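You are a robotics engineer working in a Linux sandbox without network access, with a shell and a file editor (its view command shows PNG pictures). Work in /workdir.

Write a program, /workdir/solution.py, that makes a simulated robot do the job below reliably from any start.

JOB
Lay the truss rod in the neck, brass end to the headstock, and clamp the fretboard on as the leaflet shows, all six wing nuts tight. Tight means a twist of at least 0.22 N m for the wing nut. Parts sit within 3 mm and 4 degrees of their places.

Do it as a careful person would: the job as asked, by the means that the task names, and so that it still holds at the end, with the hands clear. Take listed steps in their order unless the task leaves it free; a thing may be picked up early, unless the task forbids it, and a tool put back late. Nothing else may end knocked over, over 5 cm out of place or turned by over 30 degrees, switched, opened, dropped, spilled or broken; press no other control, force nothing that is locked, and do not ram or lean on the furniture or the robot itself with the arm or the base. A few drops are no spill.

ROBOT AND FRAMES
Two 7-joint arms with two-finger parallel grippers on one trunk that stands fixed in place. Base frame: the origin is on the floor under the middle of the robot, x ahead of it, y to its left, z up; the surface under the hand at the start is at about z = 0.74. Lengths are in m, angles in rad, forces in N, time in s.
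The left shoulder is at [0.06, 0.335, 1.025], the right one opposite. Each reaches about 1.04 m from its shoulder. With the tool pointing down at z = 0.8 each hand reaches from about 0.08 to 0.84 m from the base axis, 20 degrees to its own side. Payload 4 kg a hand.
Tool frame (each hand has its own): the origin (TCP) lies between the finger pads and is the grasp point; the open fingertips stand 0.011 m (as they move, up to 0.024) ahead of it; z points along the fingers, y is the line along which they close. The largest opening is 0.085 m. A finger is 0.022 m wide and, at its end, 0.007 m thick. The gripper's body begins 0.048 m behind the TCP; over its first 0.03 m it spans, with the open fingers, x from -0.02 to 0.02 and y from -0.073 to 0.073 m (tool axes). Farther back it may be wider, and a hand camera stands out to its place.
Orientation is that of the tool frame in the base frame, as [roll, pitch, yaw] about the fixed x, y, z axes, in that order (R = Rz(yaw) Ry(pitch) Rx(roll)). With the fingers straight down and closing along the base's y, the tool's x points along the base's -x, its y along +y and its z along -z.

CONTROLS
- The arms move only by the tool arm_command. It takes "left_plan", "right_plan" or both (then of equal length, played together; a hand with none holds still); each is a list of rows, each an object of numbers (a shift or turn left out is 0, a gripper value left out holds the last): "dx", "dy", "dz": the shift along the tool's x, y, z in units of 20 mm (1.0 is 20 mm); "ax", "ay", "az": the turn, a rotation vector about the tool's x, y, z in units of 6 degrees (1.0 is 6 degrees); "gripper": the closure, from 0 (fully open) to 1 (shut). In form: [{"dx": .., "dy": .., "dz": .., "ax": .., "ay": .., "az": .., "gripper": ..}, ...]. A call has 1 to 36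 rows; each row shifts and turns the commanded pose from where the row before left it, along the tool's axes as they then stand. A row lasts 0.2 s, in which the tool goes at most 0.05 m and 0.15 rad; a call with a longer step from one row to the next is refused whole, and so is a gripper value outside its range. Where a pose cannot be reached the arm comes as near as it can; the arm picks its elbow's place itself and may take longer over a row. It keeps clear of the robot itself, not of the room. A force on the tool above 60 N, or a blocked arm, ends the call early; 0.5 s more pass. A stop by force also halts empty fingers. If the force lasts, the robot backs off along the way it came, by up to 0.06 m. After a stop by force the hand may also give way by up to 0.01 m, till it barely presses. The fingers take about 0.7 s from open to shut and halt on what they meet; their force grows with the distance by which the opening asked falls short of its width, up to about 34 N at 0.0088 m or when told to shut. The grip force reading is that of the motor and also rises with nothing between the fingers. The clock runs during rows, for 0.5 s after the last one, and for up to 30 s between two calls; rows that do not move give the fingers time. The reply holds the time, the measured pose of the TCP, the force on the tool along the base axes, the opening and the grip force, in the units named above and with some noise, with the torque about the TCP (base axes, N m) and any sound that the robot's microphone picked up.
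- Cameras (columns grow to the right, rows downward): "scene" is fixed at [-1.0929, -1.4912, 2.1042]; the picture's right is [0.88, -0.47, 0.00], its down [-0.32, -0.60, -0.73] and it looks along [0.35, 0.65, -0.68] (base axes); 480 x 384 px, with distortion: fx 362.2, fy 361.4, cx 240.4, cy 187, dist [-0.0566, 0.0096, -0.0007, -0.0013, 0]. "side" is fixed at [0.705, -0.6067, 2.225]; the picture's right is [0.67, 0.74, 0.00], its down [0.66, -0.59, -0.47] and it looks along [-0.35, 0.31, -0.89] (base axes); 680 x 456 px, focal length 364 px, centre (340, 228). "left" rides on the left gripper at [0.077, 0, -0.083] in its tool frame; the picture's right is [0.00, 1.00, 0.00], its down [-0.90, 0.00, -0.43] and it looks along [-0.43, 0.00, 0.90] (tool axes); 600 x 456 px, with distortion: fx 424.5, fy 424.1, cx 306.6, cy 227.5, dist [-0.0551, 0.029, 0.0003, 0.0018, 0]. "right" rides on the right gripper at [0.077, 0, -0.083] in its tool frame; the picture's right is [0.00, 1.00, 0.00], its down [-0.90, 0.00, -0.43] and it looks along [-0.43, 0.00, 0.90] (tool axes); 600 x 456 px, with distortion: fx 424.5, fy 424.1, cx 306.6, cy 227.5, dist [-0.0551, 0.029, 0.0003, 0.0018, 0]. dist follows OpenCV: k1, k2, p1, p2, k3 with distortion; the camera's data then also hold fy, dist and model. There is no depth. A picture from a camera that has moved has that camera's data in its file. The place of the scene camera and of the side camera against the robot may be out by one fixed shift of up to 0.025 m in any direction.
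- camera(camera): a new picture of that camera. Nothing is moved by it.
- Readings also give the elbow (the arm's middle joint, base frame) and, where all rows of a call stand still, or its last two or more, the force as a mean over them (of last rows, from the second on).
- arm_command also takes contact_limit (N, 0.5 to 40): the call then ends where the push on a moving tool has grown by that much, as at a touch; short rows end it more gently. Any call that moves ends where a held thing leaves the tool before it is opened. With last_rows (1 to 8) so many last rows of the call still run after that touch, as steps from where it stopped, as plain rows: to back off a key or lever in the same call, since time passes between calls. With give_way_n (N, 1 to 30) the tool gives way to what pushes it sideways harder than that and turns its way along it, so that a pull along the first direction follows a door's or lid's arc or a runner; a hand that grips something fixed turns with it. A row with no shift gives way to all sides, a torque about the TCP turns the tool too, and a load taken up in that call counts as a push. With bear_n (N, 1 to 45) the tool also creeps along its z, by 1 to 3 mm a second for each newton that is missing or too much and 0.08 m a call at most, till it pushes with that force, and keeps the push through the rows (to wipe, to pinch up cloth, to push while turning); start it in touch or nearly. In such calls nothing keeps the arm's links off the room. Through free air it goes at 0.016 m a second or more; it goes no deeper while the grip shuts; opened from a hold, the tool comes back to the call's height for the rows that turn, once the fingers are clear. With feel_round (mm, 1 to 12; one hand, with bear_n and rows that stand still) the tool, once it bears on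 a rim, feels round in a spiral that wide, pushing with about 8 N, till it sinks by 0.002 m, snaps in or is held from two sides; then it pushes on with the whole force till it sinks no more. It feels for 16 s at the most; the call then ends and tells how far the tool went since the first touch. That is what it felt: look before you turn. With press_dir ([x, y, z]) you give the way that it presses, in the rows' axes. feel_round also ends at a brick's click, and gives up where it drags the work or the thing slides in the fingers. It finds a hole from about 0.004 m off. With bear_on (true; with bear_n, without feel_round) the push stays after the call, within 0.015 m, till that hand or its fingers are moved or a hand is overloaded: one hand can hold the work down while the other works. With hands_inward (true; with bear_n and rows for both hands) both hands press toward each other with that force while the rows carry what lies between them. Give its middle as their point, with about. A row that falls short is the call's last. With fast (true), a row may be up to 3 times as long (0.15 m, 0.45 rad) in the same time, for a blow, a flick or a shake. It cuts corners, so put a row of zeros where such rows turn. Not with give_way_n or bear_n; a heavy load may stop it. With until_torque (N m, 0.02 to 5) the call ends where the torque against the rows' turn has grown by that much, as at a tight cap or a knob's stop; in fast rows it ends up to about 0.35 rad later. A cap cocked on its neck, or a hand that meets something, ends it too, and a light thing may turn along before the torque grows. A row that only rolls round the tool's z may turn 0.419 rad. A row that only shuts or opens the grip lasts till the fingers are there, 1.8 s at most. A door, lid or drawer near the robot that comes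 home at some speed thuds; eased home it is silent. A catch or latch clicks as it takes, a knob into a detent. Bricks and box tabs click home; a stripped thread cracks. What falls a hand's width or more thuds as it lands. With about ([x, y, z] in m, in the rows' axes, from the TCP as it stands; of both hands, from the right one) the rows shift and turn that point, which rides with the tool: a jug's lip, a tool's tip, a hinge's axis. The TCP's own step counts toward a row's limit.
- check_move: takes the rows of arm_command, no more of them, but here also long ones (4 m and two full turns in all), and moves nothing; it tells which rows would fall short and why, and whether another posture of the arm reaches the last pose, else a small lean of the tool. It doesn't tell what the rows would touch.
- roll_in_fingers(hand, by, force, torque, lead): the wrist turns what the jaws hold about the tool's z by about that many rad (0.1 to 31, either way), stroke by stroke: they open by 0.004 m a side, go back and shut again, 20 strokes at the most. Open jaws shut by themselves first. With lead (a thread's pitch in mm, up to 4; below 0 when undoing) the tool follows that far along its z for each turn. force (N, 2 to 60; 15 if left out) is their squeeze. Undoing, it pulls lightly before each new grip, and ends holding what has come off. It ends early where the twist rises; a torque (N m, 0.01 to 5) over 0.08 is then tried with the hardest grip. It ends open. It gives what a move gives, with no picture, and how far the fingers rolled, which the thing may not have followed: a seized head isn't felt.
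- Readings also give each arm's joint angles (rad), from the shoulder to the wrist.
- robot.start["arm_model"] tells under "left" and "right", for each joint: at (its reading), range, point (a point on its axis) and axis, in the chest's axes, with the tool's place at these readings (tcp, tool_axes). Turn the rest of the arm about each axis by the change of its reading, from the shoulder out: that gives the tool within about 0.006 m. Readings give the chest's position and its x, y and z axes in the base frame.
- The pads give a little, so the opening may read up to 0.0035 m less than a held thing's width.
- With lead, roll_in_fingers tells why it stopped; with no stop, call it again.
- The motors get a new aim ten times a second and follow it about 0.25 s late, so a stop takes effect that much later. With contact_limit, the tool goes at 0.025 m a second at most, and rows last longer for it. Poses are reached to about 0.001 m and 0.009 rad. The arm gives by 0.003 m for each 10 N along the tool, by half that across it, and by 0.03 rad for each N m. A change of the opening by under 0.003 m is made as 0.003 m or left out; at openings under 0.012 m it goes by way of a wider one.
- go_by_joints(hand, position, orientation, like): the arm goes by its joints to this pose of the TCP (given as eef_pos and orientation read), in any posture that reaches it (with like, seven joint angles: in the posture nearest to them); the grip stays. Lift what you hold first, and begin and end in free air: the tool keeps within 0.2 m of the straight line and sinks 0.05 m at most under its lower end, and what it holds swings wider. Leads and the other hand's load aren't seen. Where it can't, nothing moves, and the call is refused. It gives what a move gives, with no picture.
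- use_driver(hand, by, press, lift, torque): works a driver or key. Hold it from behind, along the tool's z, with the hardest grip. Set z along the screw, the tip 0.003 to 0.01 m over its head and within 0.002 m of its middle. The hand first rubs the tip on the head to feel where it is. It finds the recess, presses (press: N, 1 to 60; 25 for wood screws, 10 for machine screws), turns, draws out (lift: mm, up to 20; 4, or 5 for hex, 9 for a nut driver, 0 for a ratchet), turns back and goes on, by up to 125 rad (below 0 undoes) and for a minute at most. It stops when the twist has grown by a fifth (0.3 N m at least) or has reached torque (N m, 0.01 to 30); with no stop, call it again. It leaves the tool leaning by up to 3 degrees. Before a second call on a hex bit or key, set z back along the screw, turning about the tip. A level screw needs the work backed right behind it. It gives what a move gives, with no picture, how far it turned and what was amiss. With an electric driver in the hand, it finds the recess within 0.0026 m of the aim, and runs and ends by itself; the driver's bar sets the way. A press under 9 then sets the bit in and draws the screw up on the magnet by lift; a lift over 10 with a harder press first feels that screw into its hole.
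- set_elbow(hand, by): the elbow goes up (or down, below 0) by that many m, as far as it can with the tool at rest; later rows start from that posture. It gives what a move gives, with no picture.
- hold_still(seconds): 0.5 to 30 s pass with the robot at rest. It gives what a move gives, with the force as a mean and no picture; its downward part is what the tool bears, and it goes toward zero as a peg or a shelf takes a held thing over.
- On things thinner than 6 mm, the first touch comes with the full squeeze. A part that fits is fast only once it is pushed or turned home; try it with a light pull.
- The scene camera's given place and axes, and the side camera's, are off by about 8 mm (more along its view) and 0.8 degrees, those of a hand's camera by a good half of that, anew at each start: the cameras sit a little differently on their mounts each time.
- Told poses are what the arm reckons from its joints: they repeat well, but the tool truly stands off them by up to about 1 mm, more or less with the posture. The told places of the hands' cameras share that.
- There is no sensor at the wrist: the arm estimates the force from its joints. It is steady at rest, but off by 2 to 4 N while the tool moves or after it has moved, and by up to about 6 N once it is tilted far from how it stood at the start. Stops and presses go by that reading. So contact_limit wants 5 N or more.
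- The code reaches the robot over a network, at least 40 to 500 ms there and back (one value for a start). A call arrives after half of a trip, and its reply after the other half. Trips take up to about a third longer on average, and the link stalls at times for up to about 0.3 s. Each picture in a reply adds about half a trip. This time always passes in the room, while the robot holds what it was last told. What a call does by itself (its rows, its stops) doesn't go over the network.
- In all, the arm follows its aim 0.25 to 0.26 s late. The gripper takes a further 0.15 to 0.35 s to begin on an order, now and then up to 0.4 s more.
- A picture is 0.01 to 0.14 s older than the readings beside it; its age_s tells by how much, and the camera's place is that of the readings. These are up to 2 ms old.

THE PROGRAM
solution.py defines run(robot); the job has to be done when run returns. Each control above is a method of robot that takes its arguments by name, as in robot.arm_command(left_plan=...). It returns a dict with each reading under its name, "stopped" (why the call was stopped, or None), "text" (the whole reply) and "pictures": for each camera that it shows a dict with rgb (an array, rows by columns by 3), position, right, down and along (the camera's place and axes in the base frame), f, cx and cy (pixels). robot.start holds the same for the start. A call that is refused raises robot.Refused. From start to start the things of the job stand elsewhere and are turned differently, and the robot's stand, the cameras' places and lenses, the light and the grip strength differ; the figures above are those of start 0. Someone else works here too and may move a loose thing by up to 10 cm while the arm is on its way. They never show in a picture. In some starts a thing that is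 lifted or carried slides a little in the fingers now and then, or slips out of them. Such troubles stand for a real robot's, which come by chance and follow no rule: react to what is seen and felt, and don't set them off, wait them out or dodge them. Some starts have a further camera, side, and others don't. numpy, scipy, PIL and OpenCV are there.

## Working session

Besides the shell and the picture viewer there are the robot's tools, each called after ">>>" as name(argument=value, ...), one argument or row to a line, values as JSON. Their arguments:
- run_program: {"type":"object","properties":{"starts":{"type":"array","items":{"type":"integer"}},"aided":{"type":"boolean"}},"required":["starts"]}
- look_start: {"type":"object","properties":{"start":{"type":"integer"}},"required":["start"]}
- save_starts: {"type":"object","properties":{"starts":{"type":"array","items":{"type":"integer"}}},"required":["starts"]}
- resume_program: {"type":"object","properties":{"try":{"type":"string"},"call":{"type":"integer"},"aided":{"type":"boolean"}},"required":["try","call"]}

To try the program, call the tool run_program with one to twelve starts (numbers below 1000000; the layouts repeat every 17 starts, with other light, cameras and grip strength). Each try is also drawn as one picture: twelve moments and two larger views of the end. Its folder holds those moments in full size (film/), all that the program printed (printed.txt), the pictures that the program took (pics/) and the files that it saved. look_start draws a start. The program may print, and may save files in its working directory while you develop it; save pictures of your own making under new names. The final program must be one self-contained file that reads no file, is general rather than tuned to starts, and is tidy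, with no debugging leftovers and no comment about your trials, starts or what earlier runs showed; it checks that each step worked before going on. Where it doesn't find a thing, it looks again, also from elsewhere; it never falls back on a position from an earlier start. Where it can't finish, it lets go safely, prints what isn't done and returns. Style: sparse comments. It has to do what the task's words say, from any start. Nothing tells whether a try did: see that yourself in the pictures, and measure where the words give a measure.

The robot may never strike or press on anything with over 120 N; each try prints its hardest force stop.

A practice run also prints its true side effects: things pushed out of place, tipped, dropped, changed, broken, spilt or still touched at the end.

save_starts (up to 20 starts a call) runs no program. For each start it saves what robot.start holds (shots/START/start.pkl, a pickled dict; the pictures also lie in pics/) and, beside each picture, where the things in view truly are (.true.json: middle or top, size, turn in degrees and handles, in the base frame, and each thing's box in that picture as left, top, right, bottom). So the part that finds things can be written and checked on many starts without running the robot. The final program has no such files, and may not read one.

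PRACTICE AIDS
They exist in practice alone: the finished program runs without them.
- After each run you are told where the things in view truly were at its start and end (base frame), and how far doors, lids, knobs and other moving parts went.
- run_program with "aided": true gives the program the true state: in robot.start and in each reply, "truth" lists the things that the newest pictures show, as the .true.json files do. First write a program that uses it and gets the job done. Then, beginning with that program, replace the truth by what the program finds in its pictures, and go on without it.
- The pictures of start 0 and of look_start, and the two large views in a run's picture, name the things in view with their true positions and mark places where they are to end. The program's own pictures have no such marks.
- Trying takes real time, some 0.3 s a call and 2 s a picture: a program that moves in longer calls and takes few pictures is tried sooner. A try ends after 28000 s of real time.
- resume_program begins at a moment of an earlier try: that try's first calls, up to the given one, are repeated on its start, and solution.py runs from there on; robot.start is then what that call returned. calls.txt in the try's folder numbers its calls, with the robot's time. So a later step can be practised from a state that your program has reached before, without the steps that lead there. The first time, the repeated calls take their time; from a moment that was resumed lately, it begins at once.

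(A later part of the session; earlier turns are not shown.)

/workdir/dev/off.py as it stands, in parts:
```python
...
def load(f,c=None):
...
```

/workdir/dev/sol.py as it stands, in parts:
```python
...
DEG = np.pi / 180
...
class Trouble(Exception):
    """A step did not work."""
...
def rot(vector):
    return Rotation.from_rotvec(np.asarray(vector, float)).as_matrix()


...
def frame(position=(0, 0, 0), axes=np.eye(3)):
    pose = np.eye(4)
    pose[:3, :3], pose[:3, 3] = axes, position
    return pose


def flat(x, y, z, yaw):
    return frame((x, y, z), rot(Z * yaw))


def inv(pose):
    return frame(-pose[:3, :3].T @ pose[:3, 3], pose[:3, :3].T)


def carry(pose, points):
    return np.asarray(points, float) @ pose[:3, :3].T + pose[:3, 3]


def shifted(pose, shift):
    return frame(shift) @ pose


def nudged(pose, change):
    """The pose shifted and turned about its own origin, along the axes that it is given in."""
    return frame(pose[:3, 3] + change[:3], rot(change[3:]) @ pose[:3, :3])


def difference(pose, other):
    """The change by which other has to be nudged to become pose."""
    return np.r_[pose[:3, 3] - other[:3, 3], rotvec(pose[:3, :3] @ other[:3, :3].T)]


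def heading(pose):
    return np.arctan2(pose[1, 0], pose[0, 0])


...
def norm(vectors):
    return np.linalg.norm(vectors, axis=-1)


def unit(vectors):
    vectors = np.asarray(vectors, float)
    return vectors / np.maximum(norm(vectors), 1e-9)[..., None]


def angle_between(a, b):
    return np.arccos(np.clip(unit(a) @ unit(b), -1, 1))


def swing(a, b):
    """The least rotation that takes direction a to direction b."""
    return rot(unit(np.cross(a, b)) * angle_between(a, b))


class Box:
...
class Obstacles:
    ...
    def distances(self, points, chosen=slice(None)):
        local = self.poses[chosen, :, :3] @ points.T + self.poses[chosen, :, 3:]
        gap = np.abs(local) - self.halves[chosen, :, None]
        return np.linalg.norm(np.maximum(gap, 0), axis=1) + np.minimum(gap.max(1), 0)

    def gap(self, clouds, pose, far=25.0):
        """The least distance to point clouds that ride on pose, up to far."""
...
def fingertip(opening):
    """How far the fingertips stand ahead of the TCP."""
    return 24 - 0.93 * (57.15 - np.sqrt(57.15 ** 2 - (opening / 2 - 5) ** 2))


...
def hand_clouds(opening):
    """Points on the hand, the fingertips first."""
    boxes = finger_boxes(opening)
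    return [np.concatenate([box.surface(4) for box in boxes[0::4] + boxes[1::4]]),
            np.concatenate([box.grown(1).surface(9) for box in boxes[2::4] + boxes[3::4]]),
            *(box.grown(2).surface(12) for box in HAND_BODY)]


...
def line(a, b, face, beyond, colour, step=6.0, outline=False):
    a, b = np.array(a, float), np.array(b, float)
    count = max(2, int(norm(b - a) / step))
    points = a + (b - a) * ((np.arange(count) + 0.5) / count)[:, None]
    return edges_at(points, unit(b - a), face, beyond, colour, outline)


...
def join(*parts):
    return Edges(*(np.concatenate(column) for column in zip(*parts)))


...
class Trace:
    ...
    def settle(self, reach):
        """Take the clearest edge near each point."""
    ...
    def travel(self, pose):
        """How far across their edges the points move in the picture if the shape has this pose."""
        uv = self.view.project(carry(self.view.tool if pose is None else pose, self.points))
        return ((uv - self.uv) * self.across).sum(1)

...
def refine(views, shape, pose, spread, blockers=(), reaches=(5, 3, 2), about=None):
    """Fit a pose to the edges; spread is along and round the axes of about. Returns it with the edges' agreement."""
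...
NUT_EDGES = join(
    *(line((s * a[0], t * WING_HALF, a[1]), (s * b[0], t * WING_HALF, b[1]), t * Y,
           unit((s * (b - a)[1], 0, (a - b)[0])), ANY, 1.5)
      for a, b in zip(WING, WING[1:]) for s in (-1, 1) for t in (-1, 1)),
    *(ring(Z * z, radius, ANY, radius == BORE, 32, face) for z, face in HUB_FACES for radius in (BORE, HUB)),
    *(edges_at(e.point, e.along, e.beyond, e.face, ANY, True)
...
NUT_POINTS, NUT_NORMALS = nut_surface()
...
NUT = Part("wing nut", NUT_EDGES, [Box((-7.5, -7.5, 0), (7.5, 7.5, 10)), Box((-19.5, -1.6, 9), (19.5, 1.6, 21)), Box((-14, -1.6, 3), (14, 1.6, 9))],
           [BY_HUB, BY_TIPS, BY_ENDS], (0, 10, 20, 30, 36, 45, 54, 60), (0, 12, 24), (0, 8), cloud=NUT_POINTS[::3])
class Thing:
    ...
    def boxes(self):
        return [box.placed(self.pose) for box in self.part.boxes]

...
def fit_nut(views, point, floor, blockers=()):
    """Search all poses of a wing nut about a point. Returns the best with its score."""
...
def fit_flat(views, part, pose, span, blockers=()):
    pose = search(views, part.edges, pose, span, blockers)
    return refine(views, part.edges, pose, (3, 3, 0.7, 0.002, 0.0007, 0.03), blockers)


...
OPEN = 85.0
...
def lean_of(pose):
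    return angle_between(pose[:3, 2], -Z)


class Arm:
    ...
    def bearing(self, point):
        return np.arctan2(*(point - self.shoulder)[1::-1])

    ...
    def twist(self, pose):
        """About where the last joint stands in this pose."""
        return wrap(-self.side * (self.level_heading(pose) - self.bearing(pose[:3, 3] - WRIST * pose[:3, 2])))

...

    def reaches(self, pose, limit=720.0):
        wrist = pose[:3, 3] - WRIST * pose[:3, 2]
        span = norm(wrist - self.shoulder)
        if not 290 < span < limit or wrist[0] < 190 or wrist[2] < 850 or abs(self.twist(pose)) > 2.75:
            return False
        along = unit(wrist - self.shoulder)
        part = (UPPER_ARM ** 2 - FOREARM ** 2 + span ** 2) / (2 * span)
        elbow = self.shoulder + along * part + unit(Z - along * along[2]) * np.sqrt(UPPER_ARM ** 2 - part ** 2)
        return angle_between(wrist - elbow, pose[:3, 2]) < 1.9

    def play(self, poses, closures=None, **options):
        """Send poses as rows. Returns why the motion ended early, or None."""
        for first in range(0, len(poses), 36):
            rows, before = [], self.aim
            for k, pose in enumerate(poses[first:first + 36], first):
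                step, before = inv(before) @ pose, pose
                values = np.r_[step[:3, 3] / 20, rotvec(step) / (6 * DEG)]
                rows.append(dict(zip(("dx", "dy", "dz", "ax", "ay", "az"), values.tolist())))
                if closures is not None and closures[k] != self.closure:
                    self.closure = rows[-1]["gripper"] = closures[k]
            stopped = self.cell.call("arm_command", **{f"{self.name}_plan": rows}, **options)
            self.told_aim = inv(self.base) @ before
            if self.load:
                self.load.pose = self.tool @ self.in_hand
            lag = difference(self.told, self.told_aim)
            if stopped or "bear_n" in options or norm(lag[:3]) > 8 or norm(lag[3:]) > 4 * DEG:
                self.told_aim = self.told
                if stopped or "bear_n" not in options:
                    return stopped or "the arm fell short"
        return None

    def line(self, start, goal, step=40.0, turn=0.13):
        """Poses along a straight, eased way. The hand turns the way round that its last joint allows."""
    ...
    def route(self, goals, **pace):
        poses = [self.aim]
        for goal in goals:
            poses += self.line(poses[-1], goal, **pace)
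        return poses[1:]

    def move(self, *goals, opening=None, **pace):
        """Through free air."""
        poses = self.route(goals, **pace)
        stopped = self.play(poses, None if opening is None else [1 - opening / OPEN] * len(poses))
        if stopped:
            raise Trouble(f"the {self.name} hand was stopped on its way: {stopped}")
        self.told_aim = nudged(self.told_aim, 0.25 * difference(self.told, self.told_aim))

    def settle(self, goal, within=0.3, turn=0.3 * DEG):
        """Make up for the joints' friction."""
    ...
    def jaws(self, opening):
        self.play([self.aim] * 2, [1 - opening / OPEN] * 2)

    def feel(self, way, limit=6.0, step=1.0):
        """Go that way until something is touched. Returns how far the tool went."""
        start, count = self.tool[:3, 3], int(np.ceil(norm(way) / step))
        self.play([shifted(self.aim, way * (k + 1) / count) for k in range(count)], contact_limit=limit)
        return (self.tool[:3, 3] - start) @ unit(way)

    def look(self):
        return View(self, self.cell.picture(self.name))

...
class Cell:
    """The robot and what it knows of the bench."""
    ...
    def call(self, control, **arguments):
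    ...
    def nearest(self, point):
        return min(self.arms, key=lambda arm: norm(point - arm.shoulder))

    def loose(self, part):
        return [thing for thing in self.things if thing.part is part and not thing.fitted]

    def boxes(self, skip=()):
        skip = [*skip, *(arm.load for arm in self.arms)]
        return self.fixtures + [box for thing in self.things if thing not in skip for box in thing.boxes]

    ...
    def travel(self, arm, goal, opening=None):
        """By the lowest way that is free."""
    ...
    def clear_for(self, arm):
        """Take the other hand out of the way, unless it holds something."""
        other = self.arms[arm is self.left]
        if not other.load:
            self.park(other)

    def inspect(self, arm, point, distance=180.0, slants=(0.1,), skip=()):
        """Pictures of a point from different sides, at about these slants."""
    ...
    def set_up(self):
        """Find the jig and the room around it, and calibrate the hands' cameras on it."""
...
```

```bash
cd /workdir; cat > src/g_handle.py <<'E'


# ---------------------------------------------------------------- taking and setting down

Grip = namedtuple("Grip", "cost pinch pose in_hand opening")
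Plan = namedtuple("Plan", "cost arm grip hover goal")
HOVER = 45.0


def grips(thing, pinches):
    """Ways to take a thing. With a skew the jaws turn it into line as they close."""
    part = thing.part
    for pinch in pinches:
        point, axis = carry(thing.pose, pinch.point), thing.pose[:3, :3] @ pinch.axis
        if abs(axis[2]) > 0.6:
            continue
        for flip, lean, roll in itertools.product((1, -1), part.leans, part.rolls):
            y = flip * unit(axis * (1, 1, 0))
            axes = rot(np.cross(y, Z) * roll) @ rot(y * lean) @ np.c_[np.cross(Z, y), y, -Z]
            low = -np.sign(axes[2, 0]) * 11
            pad = np.array([low * min(1, abs(lean) / (65 * DEG)), 0, fingertip(pinch.width)])
            for (rank, depth), skew in itertools.product(enumerate(pinch.depths), part.skews):
                place = point - axes @ pad - Z * (depth + axes[2, 0] * (low - pad[0]))
                turned = frame(point, rot(Z * skew)) @ frame(place - point, axes)
                cost = pinch.cost + 0.4 * rank + abs(lean) + 3 * abs(skew) + 4 * abs(roll) + 2 * abs(axis[2])
                opening = (pinch.width + 22 * abs(np.sin(skew))) / np.cos(skew) + part.spare
                yield Grip(cost, pinch, turned, inv(frame(place, axes)) @ thing.pose, min(opening, OPEN))


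def tilt_of(pose):
    return angle_between(pose[:3, 2], Z)


class Handler(Cell):
    def plan(self, thing, goals, pinches=None, arms=None):
        """The easiest grip that takes a thing from where it lies to one of the goals."""
        around, with_it = Obstacles(self.boxes([thing])), Obstacles(self.boxes([thing]) + thing.boxes)
        options = [(grip.cost + arm.strain(grip.pose), arm, grip) for grip in grips(thing, pinches or thing.part.pinches)
                   if min(angle_between(goal[:3, :3] @ grip.in_hand[2, :3], -Z) for goal in goals[:2]) < 63 * DEG
                   for arm in arms or self.arms if arm.reaches(grip.pose)]
        plans = []
        for cost, arm, grip in sorted(options, key=lambda option: option[0]):
            if len(plans) > 10 or plans and cost > min(plan.cost for plan in plans):
                break
            wide, shut = hand_clouds(round(grip.opening)), hand_clouds(round(grip.pinch.width))
            if around.gap(shut, grip.pose, 1) < 0.9 or with_it.gap(wide, grip.pose, 1) < 0.9:
                continue
            ways = [way for way in (-grip.pose[:3, 2] * HOVER, Z * HOVER) if arm.reaches(shifted(grip.pose, way), 730)
                    and all(with_it.gap(wide, shifted(grip.pose, way * k / 8), 2) > min(0.9 * k, 1.9) for k in range(1, 9))]
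            ends = [(arm.strain(tool) + lean_of(tool) + 0.1 * norm(goal[:3, 3] - goals[0][:3, 3]) / 100, tool, goal)
                    for goal in goals for tool in [goal @ inv(grip.in_hand)]
                    if ways and arm.reaches(tool) and arm.reaches(shifted(tool, Z * HOVER))]
            for more, tool, goal in sorted(ends, key=lambda end: end[0])[:12]:
                if around.gap(hand_clouds(round(grip.pinch.width + 7)), tool, 1) > 0.9:
                    tight = sum(6 - around.gap(wide, shifted(pose, Z * 5), 6) for pose in (grip.pose, tool))
                    plans.append(Plan(cost + more + 0.15 * tight, arm, grip, shifted(grip.pose, ways[0]), goal))
                    break
        return min(plans, key=lambda plan: plan.cost, default=None)

    def locate(self, thing):
        """Look at a thing from near by."""
        part, point = thing.part, thing.middle
        arm, others = self.nearest(point), self.boxes([thing])
        if part is NUT:
            views = self.inspect(arm, point, 175, (0, 0.6), [thing])
            pose, score = fit_nut(views, point, self.level, self.leaflet)
            pose, share = refine(views, NUT_EDGES, pose, (1, 1, 1, 0.1, 0.1, 0.1), reaches=(3, 2, 2))
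            pose = self.rested(pose)
            share *= score > 15
        else:
            views = self.inspect(arm, point, 400 if part.long else 190, (0.1,), [thing])
            pose, share = fit_flat(views, part, thing.pose, (6, 6, 2 * DEG), self.leaflet)
        if share < 0.4:
            raise Trouble(f"the {part.name} is not where it was")
        thing.pose = pose

    def rested(self, pose):
        """A nut's pose with the small errors taken out that it can't have if it stands or lies on a level face."""
        middle, axis = carry(pose, Z * 10), pose[:3, 2]
        axes = pose[:3, :3]
        if tilt_of(pose) < 12 * DEG:
            axes = swing(axis, Z) @ axes
        elif abs(axis[2]) < 0.12:
            axes = swing(axis, axis * (1, 1, 0)) @ axes
        pose = frame(middle - 10 * axes[:, 2], axes)
        low = carry(pose, NUT_POINTS)[:, 2].min() - 0.2
        floor = min((self.level, self.level + 9), key=lambda z: abs(z - low))
        return shifted(pose, Z * 0.7 * (floor - low)) if abs(floor - low) < 2.5 else pose

    def take(self, thing, plan):
        arm, grip, part = plan.arm, plan.grip, thing.part
        self.clear_for(arm)
        self.travel(arm, plan.hover, grip.opening)
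        arm.settle(plan.hover, 0.5, 0.5 * DEG)
        view = arm.look()
        pose, share = refine([view], part.edges, thing.pose, (1, 1, 0.3, 0, 0, 0.02), reaches=(6, 3, 2), about=frame(thing.middle))
        if share < 0.35:
            raise Trouble(f"the {part.name} has moved")
        target, thing.pose = pose @ inv(thing.pose) @ grip.pose, pose
        lag = difference(arm.aim, arm.tool)
        near = shifted(target, (plan.hover - grip.pose)[:3, 3] * 0.2)
        poses = arm.route([nudged(near, lag)], step=15) + arm.line(nudged(near, lag), nudged(target, lag), step=4)
        if arm.play(poses, contact_limit=14):
            arm.move(plan.hover)
            raise Trouble(f"the fingers met something on their way to the {part.name}")
        arm.settle(target, 0.5, 1 * DEG)
        arm.jaws(0)
        if not grip.pinch.width - 5 < arm.opening < grip.pinch.width + 4:
            width = arm.opening
            arm.jaws(grip.opening)
            arm.move(plan.hover)
            raise Trouble(f"the jaws closed to {width:.0f} mm on the {part.name}")
        arm.load, arm.in_hand = thing, inv(arm.tool) @ target @ grip.in_hand
        arm.in_hand[1, 3] = grip.in_hand[1, 3]
        arm.move(shifted(arm.aim, Z * HOVER), step=15)

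    def let_go(self, arm):
        arm.jaws(min(arm.opening + 9, OPEN))
        arm.load = None
        arm.move(shifted(arm.aim, Z * HOVER), step=20)

    def set_down(self, arm, goal):
        tool = goal @ inv(arm.in_hand)
        self.travel(arm, shifted(tool, Z * 30))
        arm.move(shifted(tool, Z * 6), step=12)
        arm.feel(-Z * 7.5)
        self.let_go(arm)

    def free_spots(self, thing, room, count=3):
        """Clear places on the bench between the robot and the jig."""
        middle = carry(self.jig, (0, 0, 0))
        spots = np.array([(x, y, self.level) for x in np.arange(middle[0] - 220, middle[0] - 110, 20) for y in range(-300, 301, 25)])
        gaps = Obstacles(self.boxes([thing])[1:]).distances(spots + Z * 5).min(0)
        cost = np.abs(spots[:, 1] + 50) / 300 + np.abs(spots[:, 0] - 390) / 150 + 3 * np.maximum(1 - gaps / room, 0)
        chosen = []
        for spot in spots[np.argsort(cost)]:
            if all(norm(spot - other) > 70 for other in chosen):
                chosen.append(spot)
        return chosen[:count]

    def stand_up(self, nut):
        """Set a nut upright in front of the jig, or lay it there so that this can be done next."""
        spots, yaws = self.free_spots(nut, 90), np.arange(0, 360, 30) * DEG
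        upright = [flat(*spot, yaw) for spot in spots for yaw in yaws]
        plan = self.plan(nut, upright)
        for yaw in () if plan else self.right.bearing(spots[0]) + np.array([0, 180, 30, 210, -30, 150]) * DEG:
            lying = flat(*spots[0], yaw) @ frame(Y * 10 + Z * 8.5, rot(X * np.pi / 2))
            plan = self.plan(nut, [lying, lying @ flat(0, 0, 0, np.pi)])
            if plan:
                break
        if not plan:
            raise Trouble("a wing nut can't be taken where it lies")
        self.take(nut, plan)
        self.set_down(plan.arm, plan.goal)
E
python3 - <<'E'
s=open('/workdir/src/e_arm.py').read()
s=s.replace('''    def play(self''','''    def strain(self, pose):
        stretch = self.stretch(pose)
        return 0.06 * self.twist(pose) ** 2 + max(stretch - 680, 0) / 100 + max(400 - stretch, 0) / 200 + stretch / 2000

    def play(self''')
s=s.replace("limit=720.0","limit=724.0")
open('/workdir/src/e_arm.py','w').write(s)
E
cat > dev/rec.py <<'E'
import pickle,base64,time as _time
np.set_printoptions(precision=2,suppress=True,linewidth=200)
def dump(name,views,**kw):
    pickle.dump(dict(views=[dict({k:x for k,x in v.__dict__.items() if k not in('arm','rgb')},png=cv2.imencode('.png',v.rgb)[1],arm=v.arm.name) for v in views],
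      arms={v.arm.name:dict(base=v.arm.base,mount=v.arm.mount,bench_colour=v.arm.bench_colour) for v in views},**kw),open(name+'.pkl','wb'))
CALLS=[0]; CELL=[None]; PICS=[]
_call,_look,_init=Cell.call,Arm.look,Cell.__init__
def _count(self,control,**a):
    CALLS[0]+=1; r=_call(self,control,**a)
    if r: print('   [%d] stopped: %s'%(CALLS[0],str(r)[:150]))
    return r
def _seen(self):
    CALLS[0]+=1; v=_look(self); v.call=CALLS[0]
    dump('v%04d'%CALLS[0],[v],jig=self.cell.jig,things=[(t.part.name,t.pose,t.fitted) for t in self.cell.things],loads={a.name:(a.load.part.name,a.in_hand,a.tool,a.opening) for a in self.cell.arms if a.load})
    return v
Cell.call,Arm.look=_count,_seen
PARTS={p.name:p for p in globals().values() if isinstance(p,Part)} if False else None
def _parts(): return {p.name:p for p in list(globals().values()) if isinstance(p,Part)}
def _enc(x):
    if isinstance(x,Box): return ('#box',x.half,x.pose)
    if isinstance(x,Thing): return ('#thing',dict(x.__dict__,part=x.part.name))
    if isinstance(x,list): return [_enc(y) for y in x]
    return x
def _dec(x):
    if isinstance(x,list): return [_dec(y) for y in x]
    if isinstance(x,tuple) and len(x) and isinstance(x[0],str):
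        if x[0]=='#box': return Box(-x[1],x[1],x[2])
        if x[0]=='#thing':
            t=Thing(_parts()[x[1]['part']],None); t.__dict__.update(dict(x[1],part=t.part)); return t
    return x
def checkpoint(c,name):
    c.call('hold_still',seconds=0.5)
    d=dict(cell={k:_enc(v) for k,v in c.__dict__.items() if k not in('robot','readings','left','right','arms','report')},calls=CALLS[0],
      arms={a.name:dict({k:v for k,v in a.__dict__.items() if k not in('cell','load')},load=c.things.index(a.load) if a.load else None) for a in c.arms})
    pickle.dump(d,open('ck_%s.pkl'%name,'wb')); print('== checkpoint',name,'call',CALLS[0],'t=%.0f'%c.readings['t'])
def restore(cls,robot):
    d=pickle.loads(base64.b64decode(STATE)); c=cls.__new__(cls); c.robot=robot; c.readings=dict(robot.start); c.report=''
    c.__dict__.update({k:_dec(v) for k,v in d['cell'].items()}); CALLS[0]=d['calls']
    for n,a in d['arms'].items():
        arm=Arm.__new__(Arm); arm.__dict__.update(a); arm.cell=c; arm.load=None if a['load'] is None else c.things[a['load']]; setattr(c,n,arm)
    c.arms=(c.left,c.right); return c
def truth(c,word):
    return [(np.round(np.array(t['centre'])*1000).tolist(),t['yaw'],t['tilt'],t['foot_top_z']) for t in c.readings.get('truth',[]) if word in t['name']]
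def desc(p): return '%s yaw %.1f tilt %.1f'%(p[:3,3],heading(p)/DEG,tilt_of(p)/DEG)
_take=Handler.take
def _take2(self,thing,plan):
    g=plan.grip; tg=plan.goal@inv(g.in_hand)
    print('  [%d] take %s %s %s: width %.0f open %.0f lean %.0f twist %.1f stretch %.0f cost %.1f -> goal lean %.0f twist %.1f'%(CALLS[0],thing.part.name,desc(thing.pose),plan.arm.name,g.pinch.width,g.opening,lean_of(g.pose)/DEG,plan.arm.twist(g.pose),plan.arm.stretch(g.pose),plan.cost,lean_of(tg)/DEG,plan.arm.twist(tg)),flush=True)
    _take(self,thing,plan); print('     got width %.1f'%plan.arm.opening)
Handler.take=_take2
E
cat > dev/build.py <<'E'
import glob,sys,base64,pickle
s=''.join(open(f).read() for f in sorted(glob.glob('/workdir/src/*.py')))
open('/workdir/dev/sol.py','w').write(s)
if len(sys.argv)>1:
    if sys.argv[1]!='final':
        s+='\n\nSTATE=None\n'
        for a in sys.argv[1:]:
            if a.endswith('.pkl'):
                b=open(a,'rb').read(); s+='STATE=%r\n'%base64.b64encode(b); print('resume at call',pickle.loads(b)['calls'])
            elif '=' in a: s+=a+'\n'
            else: s+=open('/workdir/dev/'+a).read()
    open('/workdir/solution.py','w').write(s)
E
cat > dev/m3.py <<'E'
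def run(robot):
    c=Handler(robot); c.set_up(); checkpoint(c,'setup')
    for nut in c.loose(NUT)[:3]:
        for k in range(4):
            try:
                c.locate(nut); print('nut at',desc(nut.pose))
                if tilt_of(nut.pose)<.1: break
                c.stand_up(nut)
            except Trouble as t: print('TROUBLE',t); break
    checkpoint(c,'up')
E
python3 dev/build.py rec.py m3.py
```

```text
(no output)
```

>>> run_program(
  starts=[5],
  aided=true,
)

```text
start 5: the program ran to its end; ended at 262 s after 111 calls; force stops 0; side effects: none; picture: runs/011_start5/film.png
truly, at the start (base frame, m): blue truss rod middle [0.772, 0.327, 0.745], turned -90.0 degrees; slotted rosewood fretboard middle [0.685, 0.388, 0.76], turned -90.0 degrees; long maple caul middle [0.684, -0.15, 0.752], turned -90.0 degrees; brass locating pin middle [0.591, -0.225, 0.766], turned -89.0 degrees; brass locating pin middle [0.592, -0.281, 0.766], turned -89.0 degrees; red clamp bar middle [0.741, 0.006, 0.746], turned -3.0 degrees; red clamp bar middle [0.813, -0.14, 0.746], turned 91.0 degrees; red clamp bar middle [0.888, -0.305, 0.746], turned 143.0 degrees; wing nut middle [0.396, -0.246, 0.748], turned -1.0 degrees; wing nut middle [0.387, -0.072, 0.748], turned 78.0 degrees; wing nut middle [0.337, -0.133, 0.748], turned -15.0 degrees; wing nut middle [0.764, -0.22, 0.748], turned -138.0 degrees; wing nut middle [0.569, -0.417, 0.748], turned -123.0 degrees; wing nut middle [0.75, -0.298, 0.748], turned -122.0 degrees; neck clamping jig middle [0.557, 0.19, 0.79], turned -90.0 degrees; wing nut board middle [0.544, -0.254, 0.75], turned -89.0 degrees
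truly, at the end (base frame, m): blue truss rod middle [0.772, 0.327, 0.745], turned -90.0 degrees; slotted rosewood fretboard middle [0.685, 0.388, 0.76], turned -90.0 degrees; long maple caul middle [0.684, -0.15, 0.752], turned -90.0 degrees; red clamp bar middle [0.741, 0.006, 0.746], turned -3.0 degrees; red clamp bar middle [0.813, -0.14, 0.746], turned 91.0 degrees; red clamp bar middle [0.888, -0.305, 0.746], turned 143.0 degrees; wing nut middle [0.337, -0.133, 0.748], turned -15.0 degrees; wing nut middle [0.377, -0.225, 0.75], turned 178.0 degrees; wing nut middle [0.397, 0.2, 0.75], turned 179.0 degrees; wing nut board middle [0.544, -0.254, 0.75], turned -89.0 degrees; short tone bar middle [0.432, -0.608, 0.747], turned 2.0 degrees; long tone bar middle [0.442, -0.652, 0.747], turned -1.0 degrees
== checkpoint setup call 36 t=86
nut at [ 396.01 -235.88  747.85] yaw 178.7 tilt 90.0
  [41] take wing nut [ 396.01 -235.88  747.85] yaw 178.7 tilt 90.0 right: width 39 open 51 lean 60 twist 2.1 stretch 399 cost 2.4 -> goal lean 30 twist 0.2
     got width 38.6
TROUBLE the right hand was stopped on its way: the arm fell short
nut at [ 758.87 -304.1   747.89] yaw -121.7 tilt 90.0
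  [64] take wing nut [ 758.87 -304.1   747.89] yaw -121.7 tilt 90.0 right: width 39 open 51 lean 30 twist 2.4 stretch 562 cost 2.7 -> goal lean 60 twist 0.9
     got width 38.6
nut at [397.49 199.59 739.4 ] yaw 179.8 tilt 0.0
nut at [ 770.98 -228.14  747.76] yaw -137.4 tilt 90.0
  [90] take wing nut [ 770.98 -228.14  747.76] yaw -137.4 tilt 90.0 right: width 39 open 51 lean 30 twist 1.9 stretch 637 cost 2.7 -> goal lean 60 twist 2.1
     got width 38.6
   [104] stopped: stopped in row 8 (right hand): the force on the tool changed by as much as was asked; the commanded pose now lies on the row's line, as far along as t
nut at [ 376.42 -225.3   739.67] yaw -1.5 tilt 0.0
== checkpoint up call 111 t=262
```

```bash
cd /workdir; ls; ls src dev runs; wc -l src/*.py dev/*.py; cat src/a_geometry.py
```

```text
data
dev
pics
runs
shots
solution.py
src
start0
view
dev:
build.py
cal0.pkl
full.py
geo.py
lib0.py
m1.py
m2.py
m3.py
mont.py
off.py
rec.py
sol.py
t1.py
t10.py
t11.py
t12.py
t13.py
t14.py
t15.py
t16.py
t17.py
t18.py
t19.py
t2.py
t3.py
t4.py
t5.py
t6.py
t7.py
t8.py
t9.py
truths.py
zoom.py

runs:
002_start1
003_start0
004_start0
005_start0
006_start0
007_start0
008_start8
008_start9
009_start0
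009_start1
009_start14
009_start5
010_start1
010_start9
011_start5

src:
a_geometry.py
b_views.py
c_parts.py
d_find.py
e_arm.py
f_cell.py
g_handle.py
   169 src/a_geometry.py
   256 src/b_views.py
   139 src/c_parts.py
   214 src/d_find.py
   164 src/e_arm.py
   176 src/f_cell.py
   154 src/g_handle.py
    12 dev/build.py
     1 dev/full.py
    49 dev/geo.py
    44 dev/lib0.py
     7 dev/m1.py
    28 dev/m2.py
    10 dev/m3.py
    13 dev/mont.py
    49 dev/off.py
    50 dev/rec.py
  1272 dev/sol.py
    20 dev/t1.py
     8 dev/t10.py
    23 dev/t11.py
    19 dev/t12.py
    13 dev/t13.py
     9 dev/t14.py
    21 dev/t15.py
    24 dev/t16.py
    15 dev/t17.py
    14 dev/t18.py
     5 dev/t19.py
    10 dev/t2.py
    35 dev/t3.py
    19 dev/t4.py
    31 dev/t5.py
    20 dev/t6.py
    47 dev/t7.py
    10 dev/t8.py
     9 dev/t9.py
    10 dev/truths.py
    11 dev/zoom.py
  3180 total
"""Lay a truss rod in a guitar neck and clamp the fretboard on. Lengths are in mm, angles in rad."""
import functools
import itertools
from collections import namedtuple

import cv2
import numpy as np
from scipy import ndimage
from scipy.spatial.transform import Rotation

X, Y, Z = np.eye(3)
DEG = np.pi / 180
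DOWN = np.diag([-1.0, 1.0, -1.0])


class Trouble(Exception):
    """A step did not work."""


# ---------------------------------------------------------------- geometry

def rot(vector):
    return Rotation.from_rotvec(np.asarray(vector, float)).as_matrix()


def rotvec(matrix):
    return Rotation.from_matrix(matrix[:3, :3]).as_rotvec()


def frame(position=(0, 0, 0), axes=np.eye(3)):
    pose = np.eye(4)
    pose[:3, :3], pose[:3, 3] = axes, position
    return pose


def flat(x, y, z, yaw):
    return frame((x, y, z), rot(Z * yaw))


def inv(pose):
    return frame(-pose[:3, :3].T @ pose[:3, 3], pose[:3, :3].T)


def carry(pose, points):
    return np.asarray(points, float) @ pose[:3, :3].T + pose[:3, 3]


def shifted(pose, shift):
    return frame(shift) @ pose


def nudged(pose, change):
    """The pose shifted and turned about its own origin, along the axes that it is given in."""
    return frame(pose[:3, 3] + change[:3], rot(change[3:]) @ pose[:3, :3])


def difference(pose, other):
    """The change by which other has to be nudged to become pose."""
    return np.r_[pose[:3, 3] - other[:3, 3], rotvec(pose[:3, :3] @ other[:3, :3].T)]


def heading(pose):
    return np.arctan2(pose[1, 0], pose[0, 0])


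def wrap(angle, period=2 * np.pi):
    return (angle + period / 2) % period - period / 2


def norm(vectors):
    return np.linalg.norm(vectors, axis=-1)


def unit(vectors):
    vectors = np.asarray(vectors, float)
    return vectors / np.maximum(norm(vectors), 1e-9)[..., None]


def angle_between(a, b):
    return np.arccos(np.clip(unit(a) @ unit(b), -1, 1))


def swing(a, b):
    """The least rotation that takes direction a to direction b."""
    return rot(unit(np.cross(a, b)) * angle_between(a, b))


class Box:
    def __init__(self, low, high, pose=np.eye(4)):
        low, high = np.minimum(low, high), np.maximum(low, high)
        self.half = (high - low) / 2
        self.pose = pose @ frame((low + high) / 2)

    def placed(self, pose):
        return Box(-self.half, self.half, pose @ self.pose)

    def distance(self, points):
        gap = np.abs(carry(inv(self.pose), points)) - self.half
        return norm(np.maximum(gap, 0)) + np.minimum(gap.max(-1), 0)

    def grown(self, margin):
        return Box(-self.half - margin, self.half + margin, self.pose)

    def corners(self):
        return carry(self.pose, self.half * list(itertools.product((-1, 1), repeat=3)))

    def surface(self, step):
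        ticks = [np.linspace(-h, h, int(2 * h / step) + 2) for h in self.half]
        grid = np.stack(np.meshgrid(*ticks), -1).reshape(-1, 3)
        return carry(self.pose, grid[(np.abs(grid) >= self.half - 1e-6).any(1)])

    def hides(self, eye, points, margin=0.0):
        to_box = inv(self.pose)
        start = carry(to_box, eye)
        way = carry(to_box, points) - start
        way[np.abs(way) < 1e-9] = 1e-9
        a, b = (-self.half - margin - start) / way, (self.half + margin - start) / way
        enter, leave = np.minimum(a, b).max(1), np.maximum(a, b).min(1)
        return (enter < leave) & (enter < 1) & (leave > 0)


class Obstacles:
    def __init__(self, boxes):
        self.boxes = boxes
        self.poses = np.array([inv(box.pose)[:3] for box in boxes])
        self.halves = np.array([box.half for box in boxes])

    def distances(self, points, chosen=slice(None)):
        local = self.poses[chosen, :, :3] @ points.T + self.poses[chosen, :, 3:]
        gap = np.abs(local) - self.halves[chosen, :, None]
        return np.linalg.norm(np.maximum(gap, 0), axis=1) + np.minimum(gap.max(1), 0)

    def gap(self, clouds, pose, far=25.0):
        """The least distance to point clouds that ride on pose, up to far."""
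        for cloud in clouds:
            points = carry(pose, cloud)
            middle = points.mean(0, keepdims=True)
            near = self.distances(middle)[:, 0] < norm(points - middle).max() + far
            far = min(far, self.distances(points, near).min(initial=far))
        return far


def fingertip(opening):
    """How far the fingertips stand ahead of the TCP."""
    return 24 - 0.93 * (57.15 - np.sqrt(57.15 ** 2 - (opening / 2 - 5) ** 2))


def finger_boxes(opening):
    tip, side = fingertip(opening), opening / 2
    boxes = []
    for s in (-1, 1):
        boxes += [Box((-11, s * side, tip - 38), (11, s * (side + 7), tip)),
                  Box((-8, s * (side + 6), tip - 42), (8, s * (side + 14), tip - 12)),
                  Box((-14, s * side, tip - 56), (14, s * (side + 22), tip - 40)),
                  Box((-20, s * side, tip - 85), (20, s * (side + 36), tip - 54))]
    return boxes


HAND_BODY = [Box((-22, -48, -80), (22, 48, -48)), Box((30, -28, -125), (108, 28, -68)),
             Box((-42, -48, -220), (42, 48, -76)), Box((-50, -50, -360), (50, 50, -220))]


@functools.lru_cache(None)
def hand_clouds(opening):
    """Points on the hand, the fingertips first."""
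    boxes = finger_boxes(opening)
    return [np.concatenate([box.surface(4) for box in boxes[0::4] + boxes[1::4]]),
            np.concatenate([box.grown(1).surface(9) for box in boxes[2::4] + boxes[3::4]]),
            *(box.grown(2).surface(12) for box in HAND_BODY)]
```

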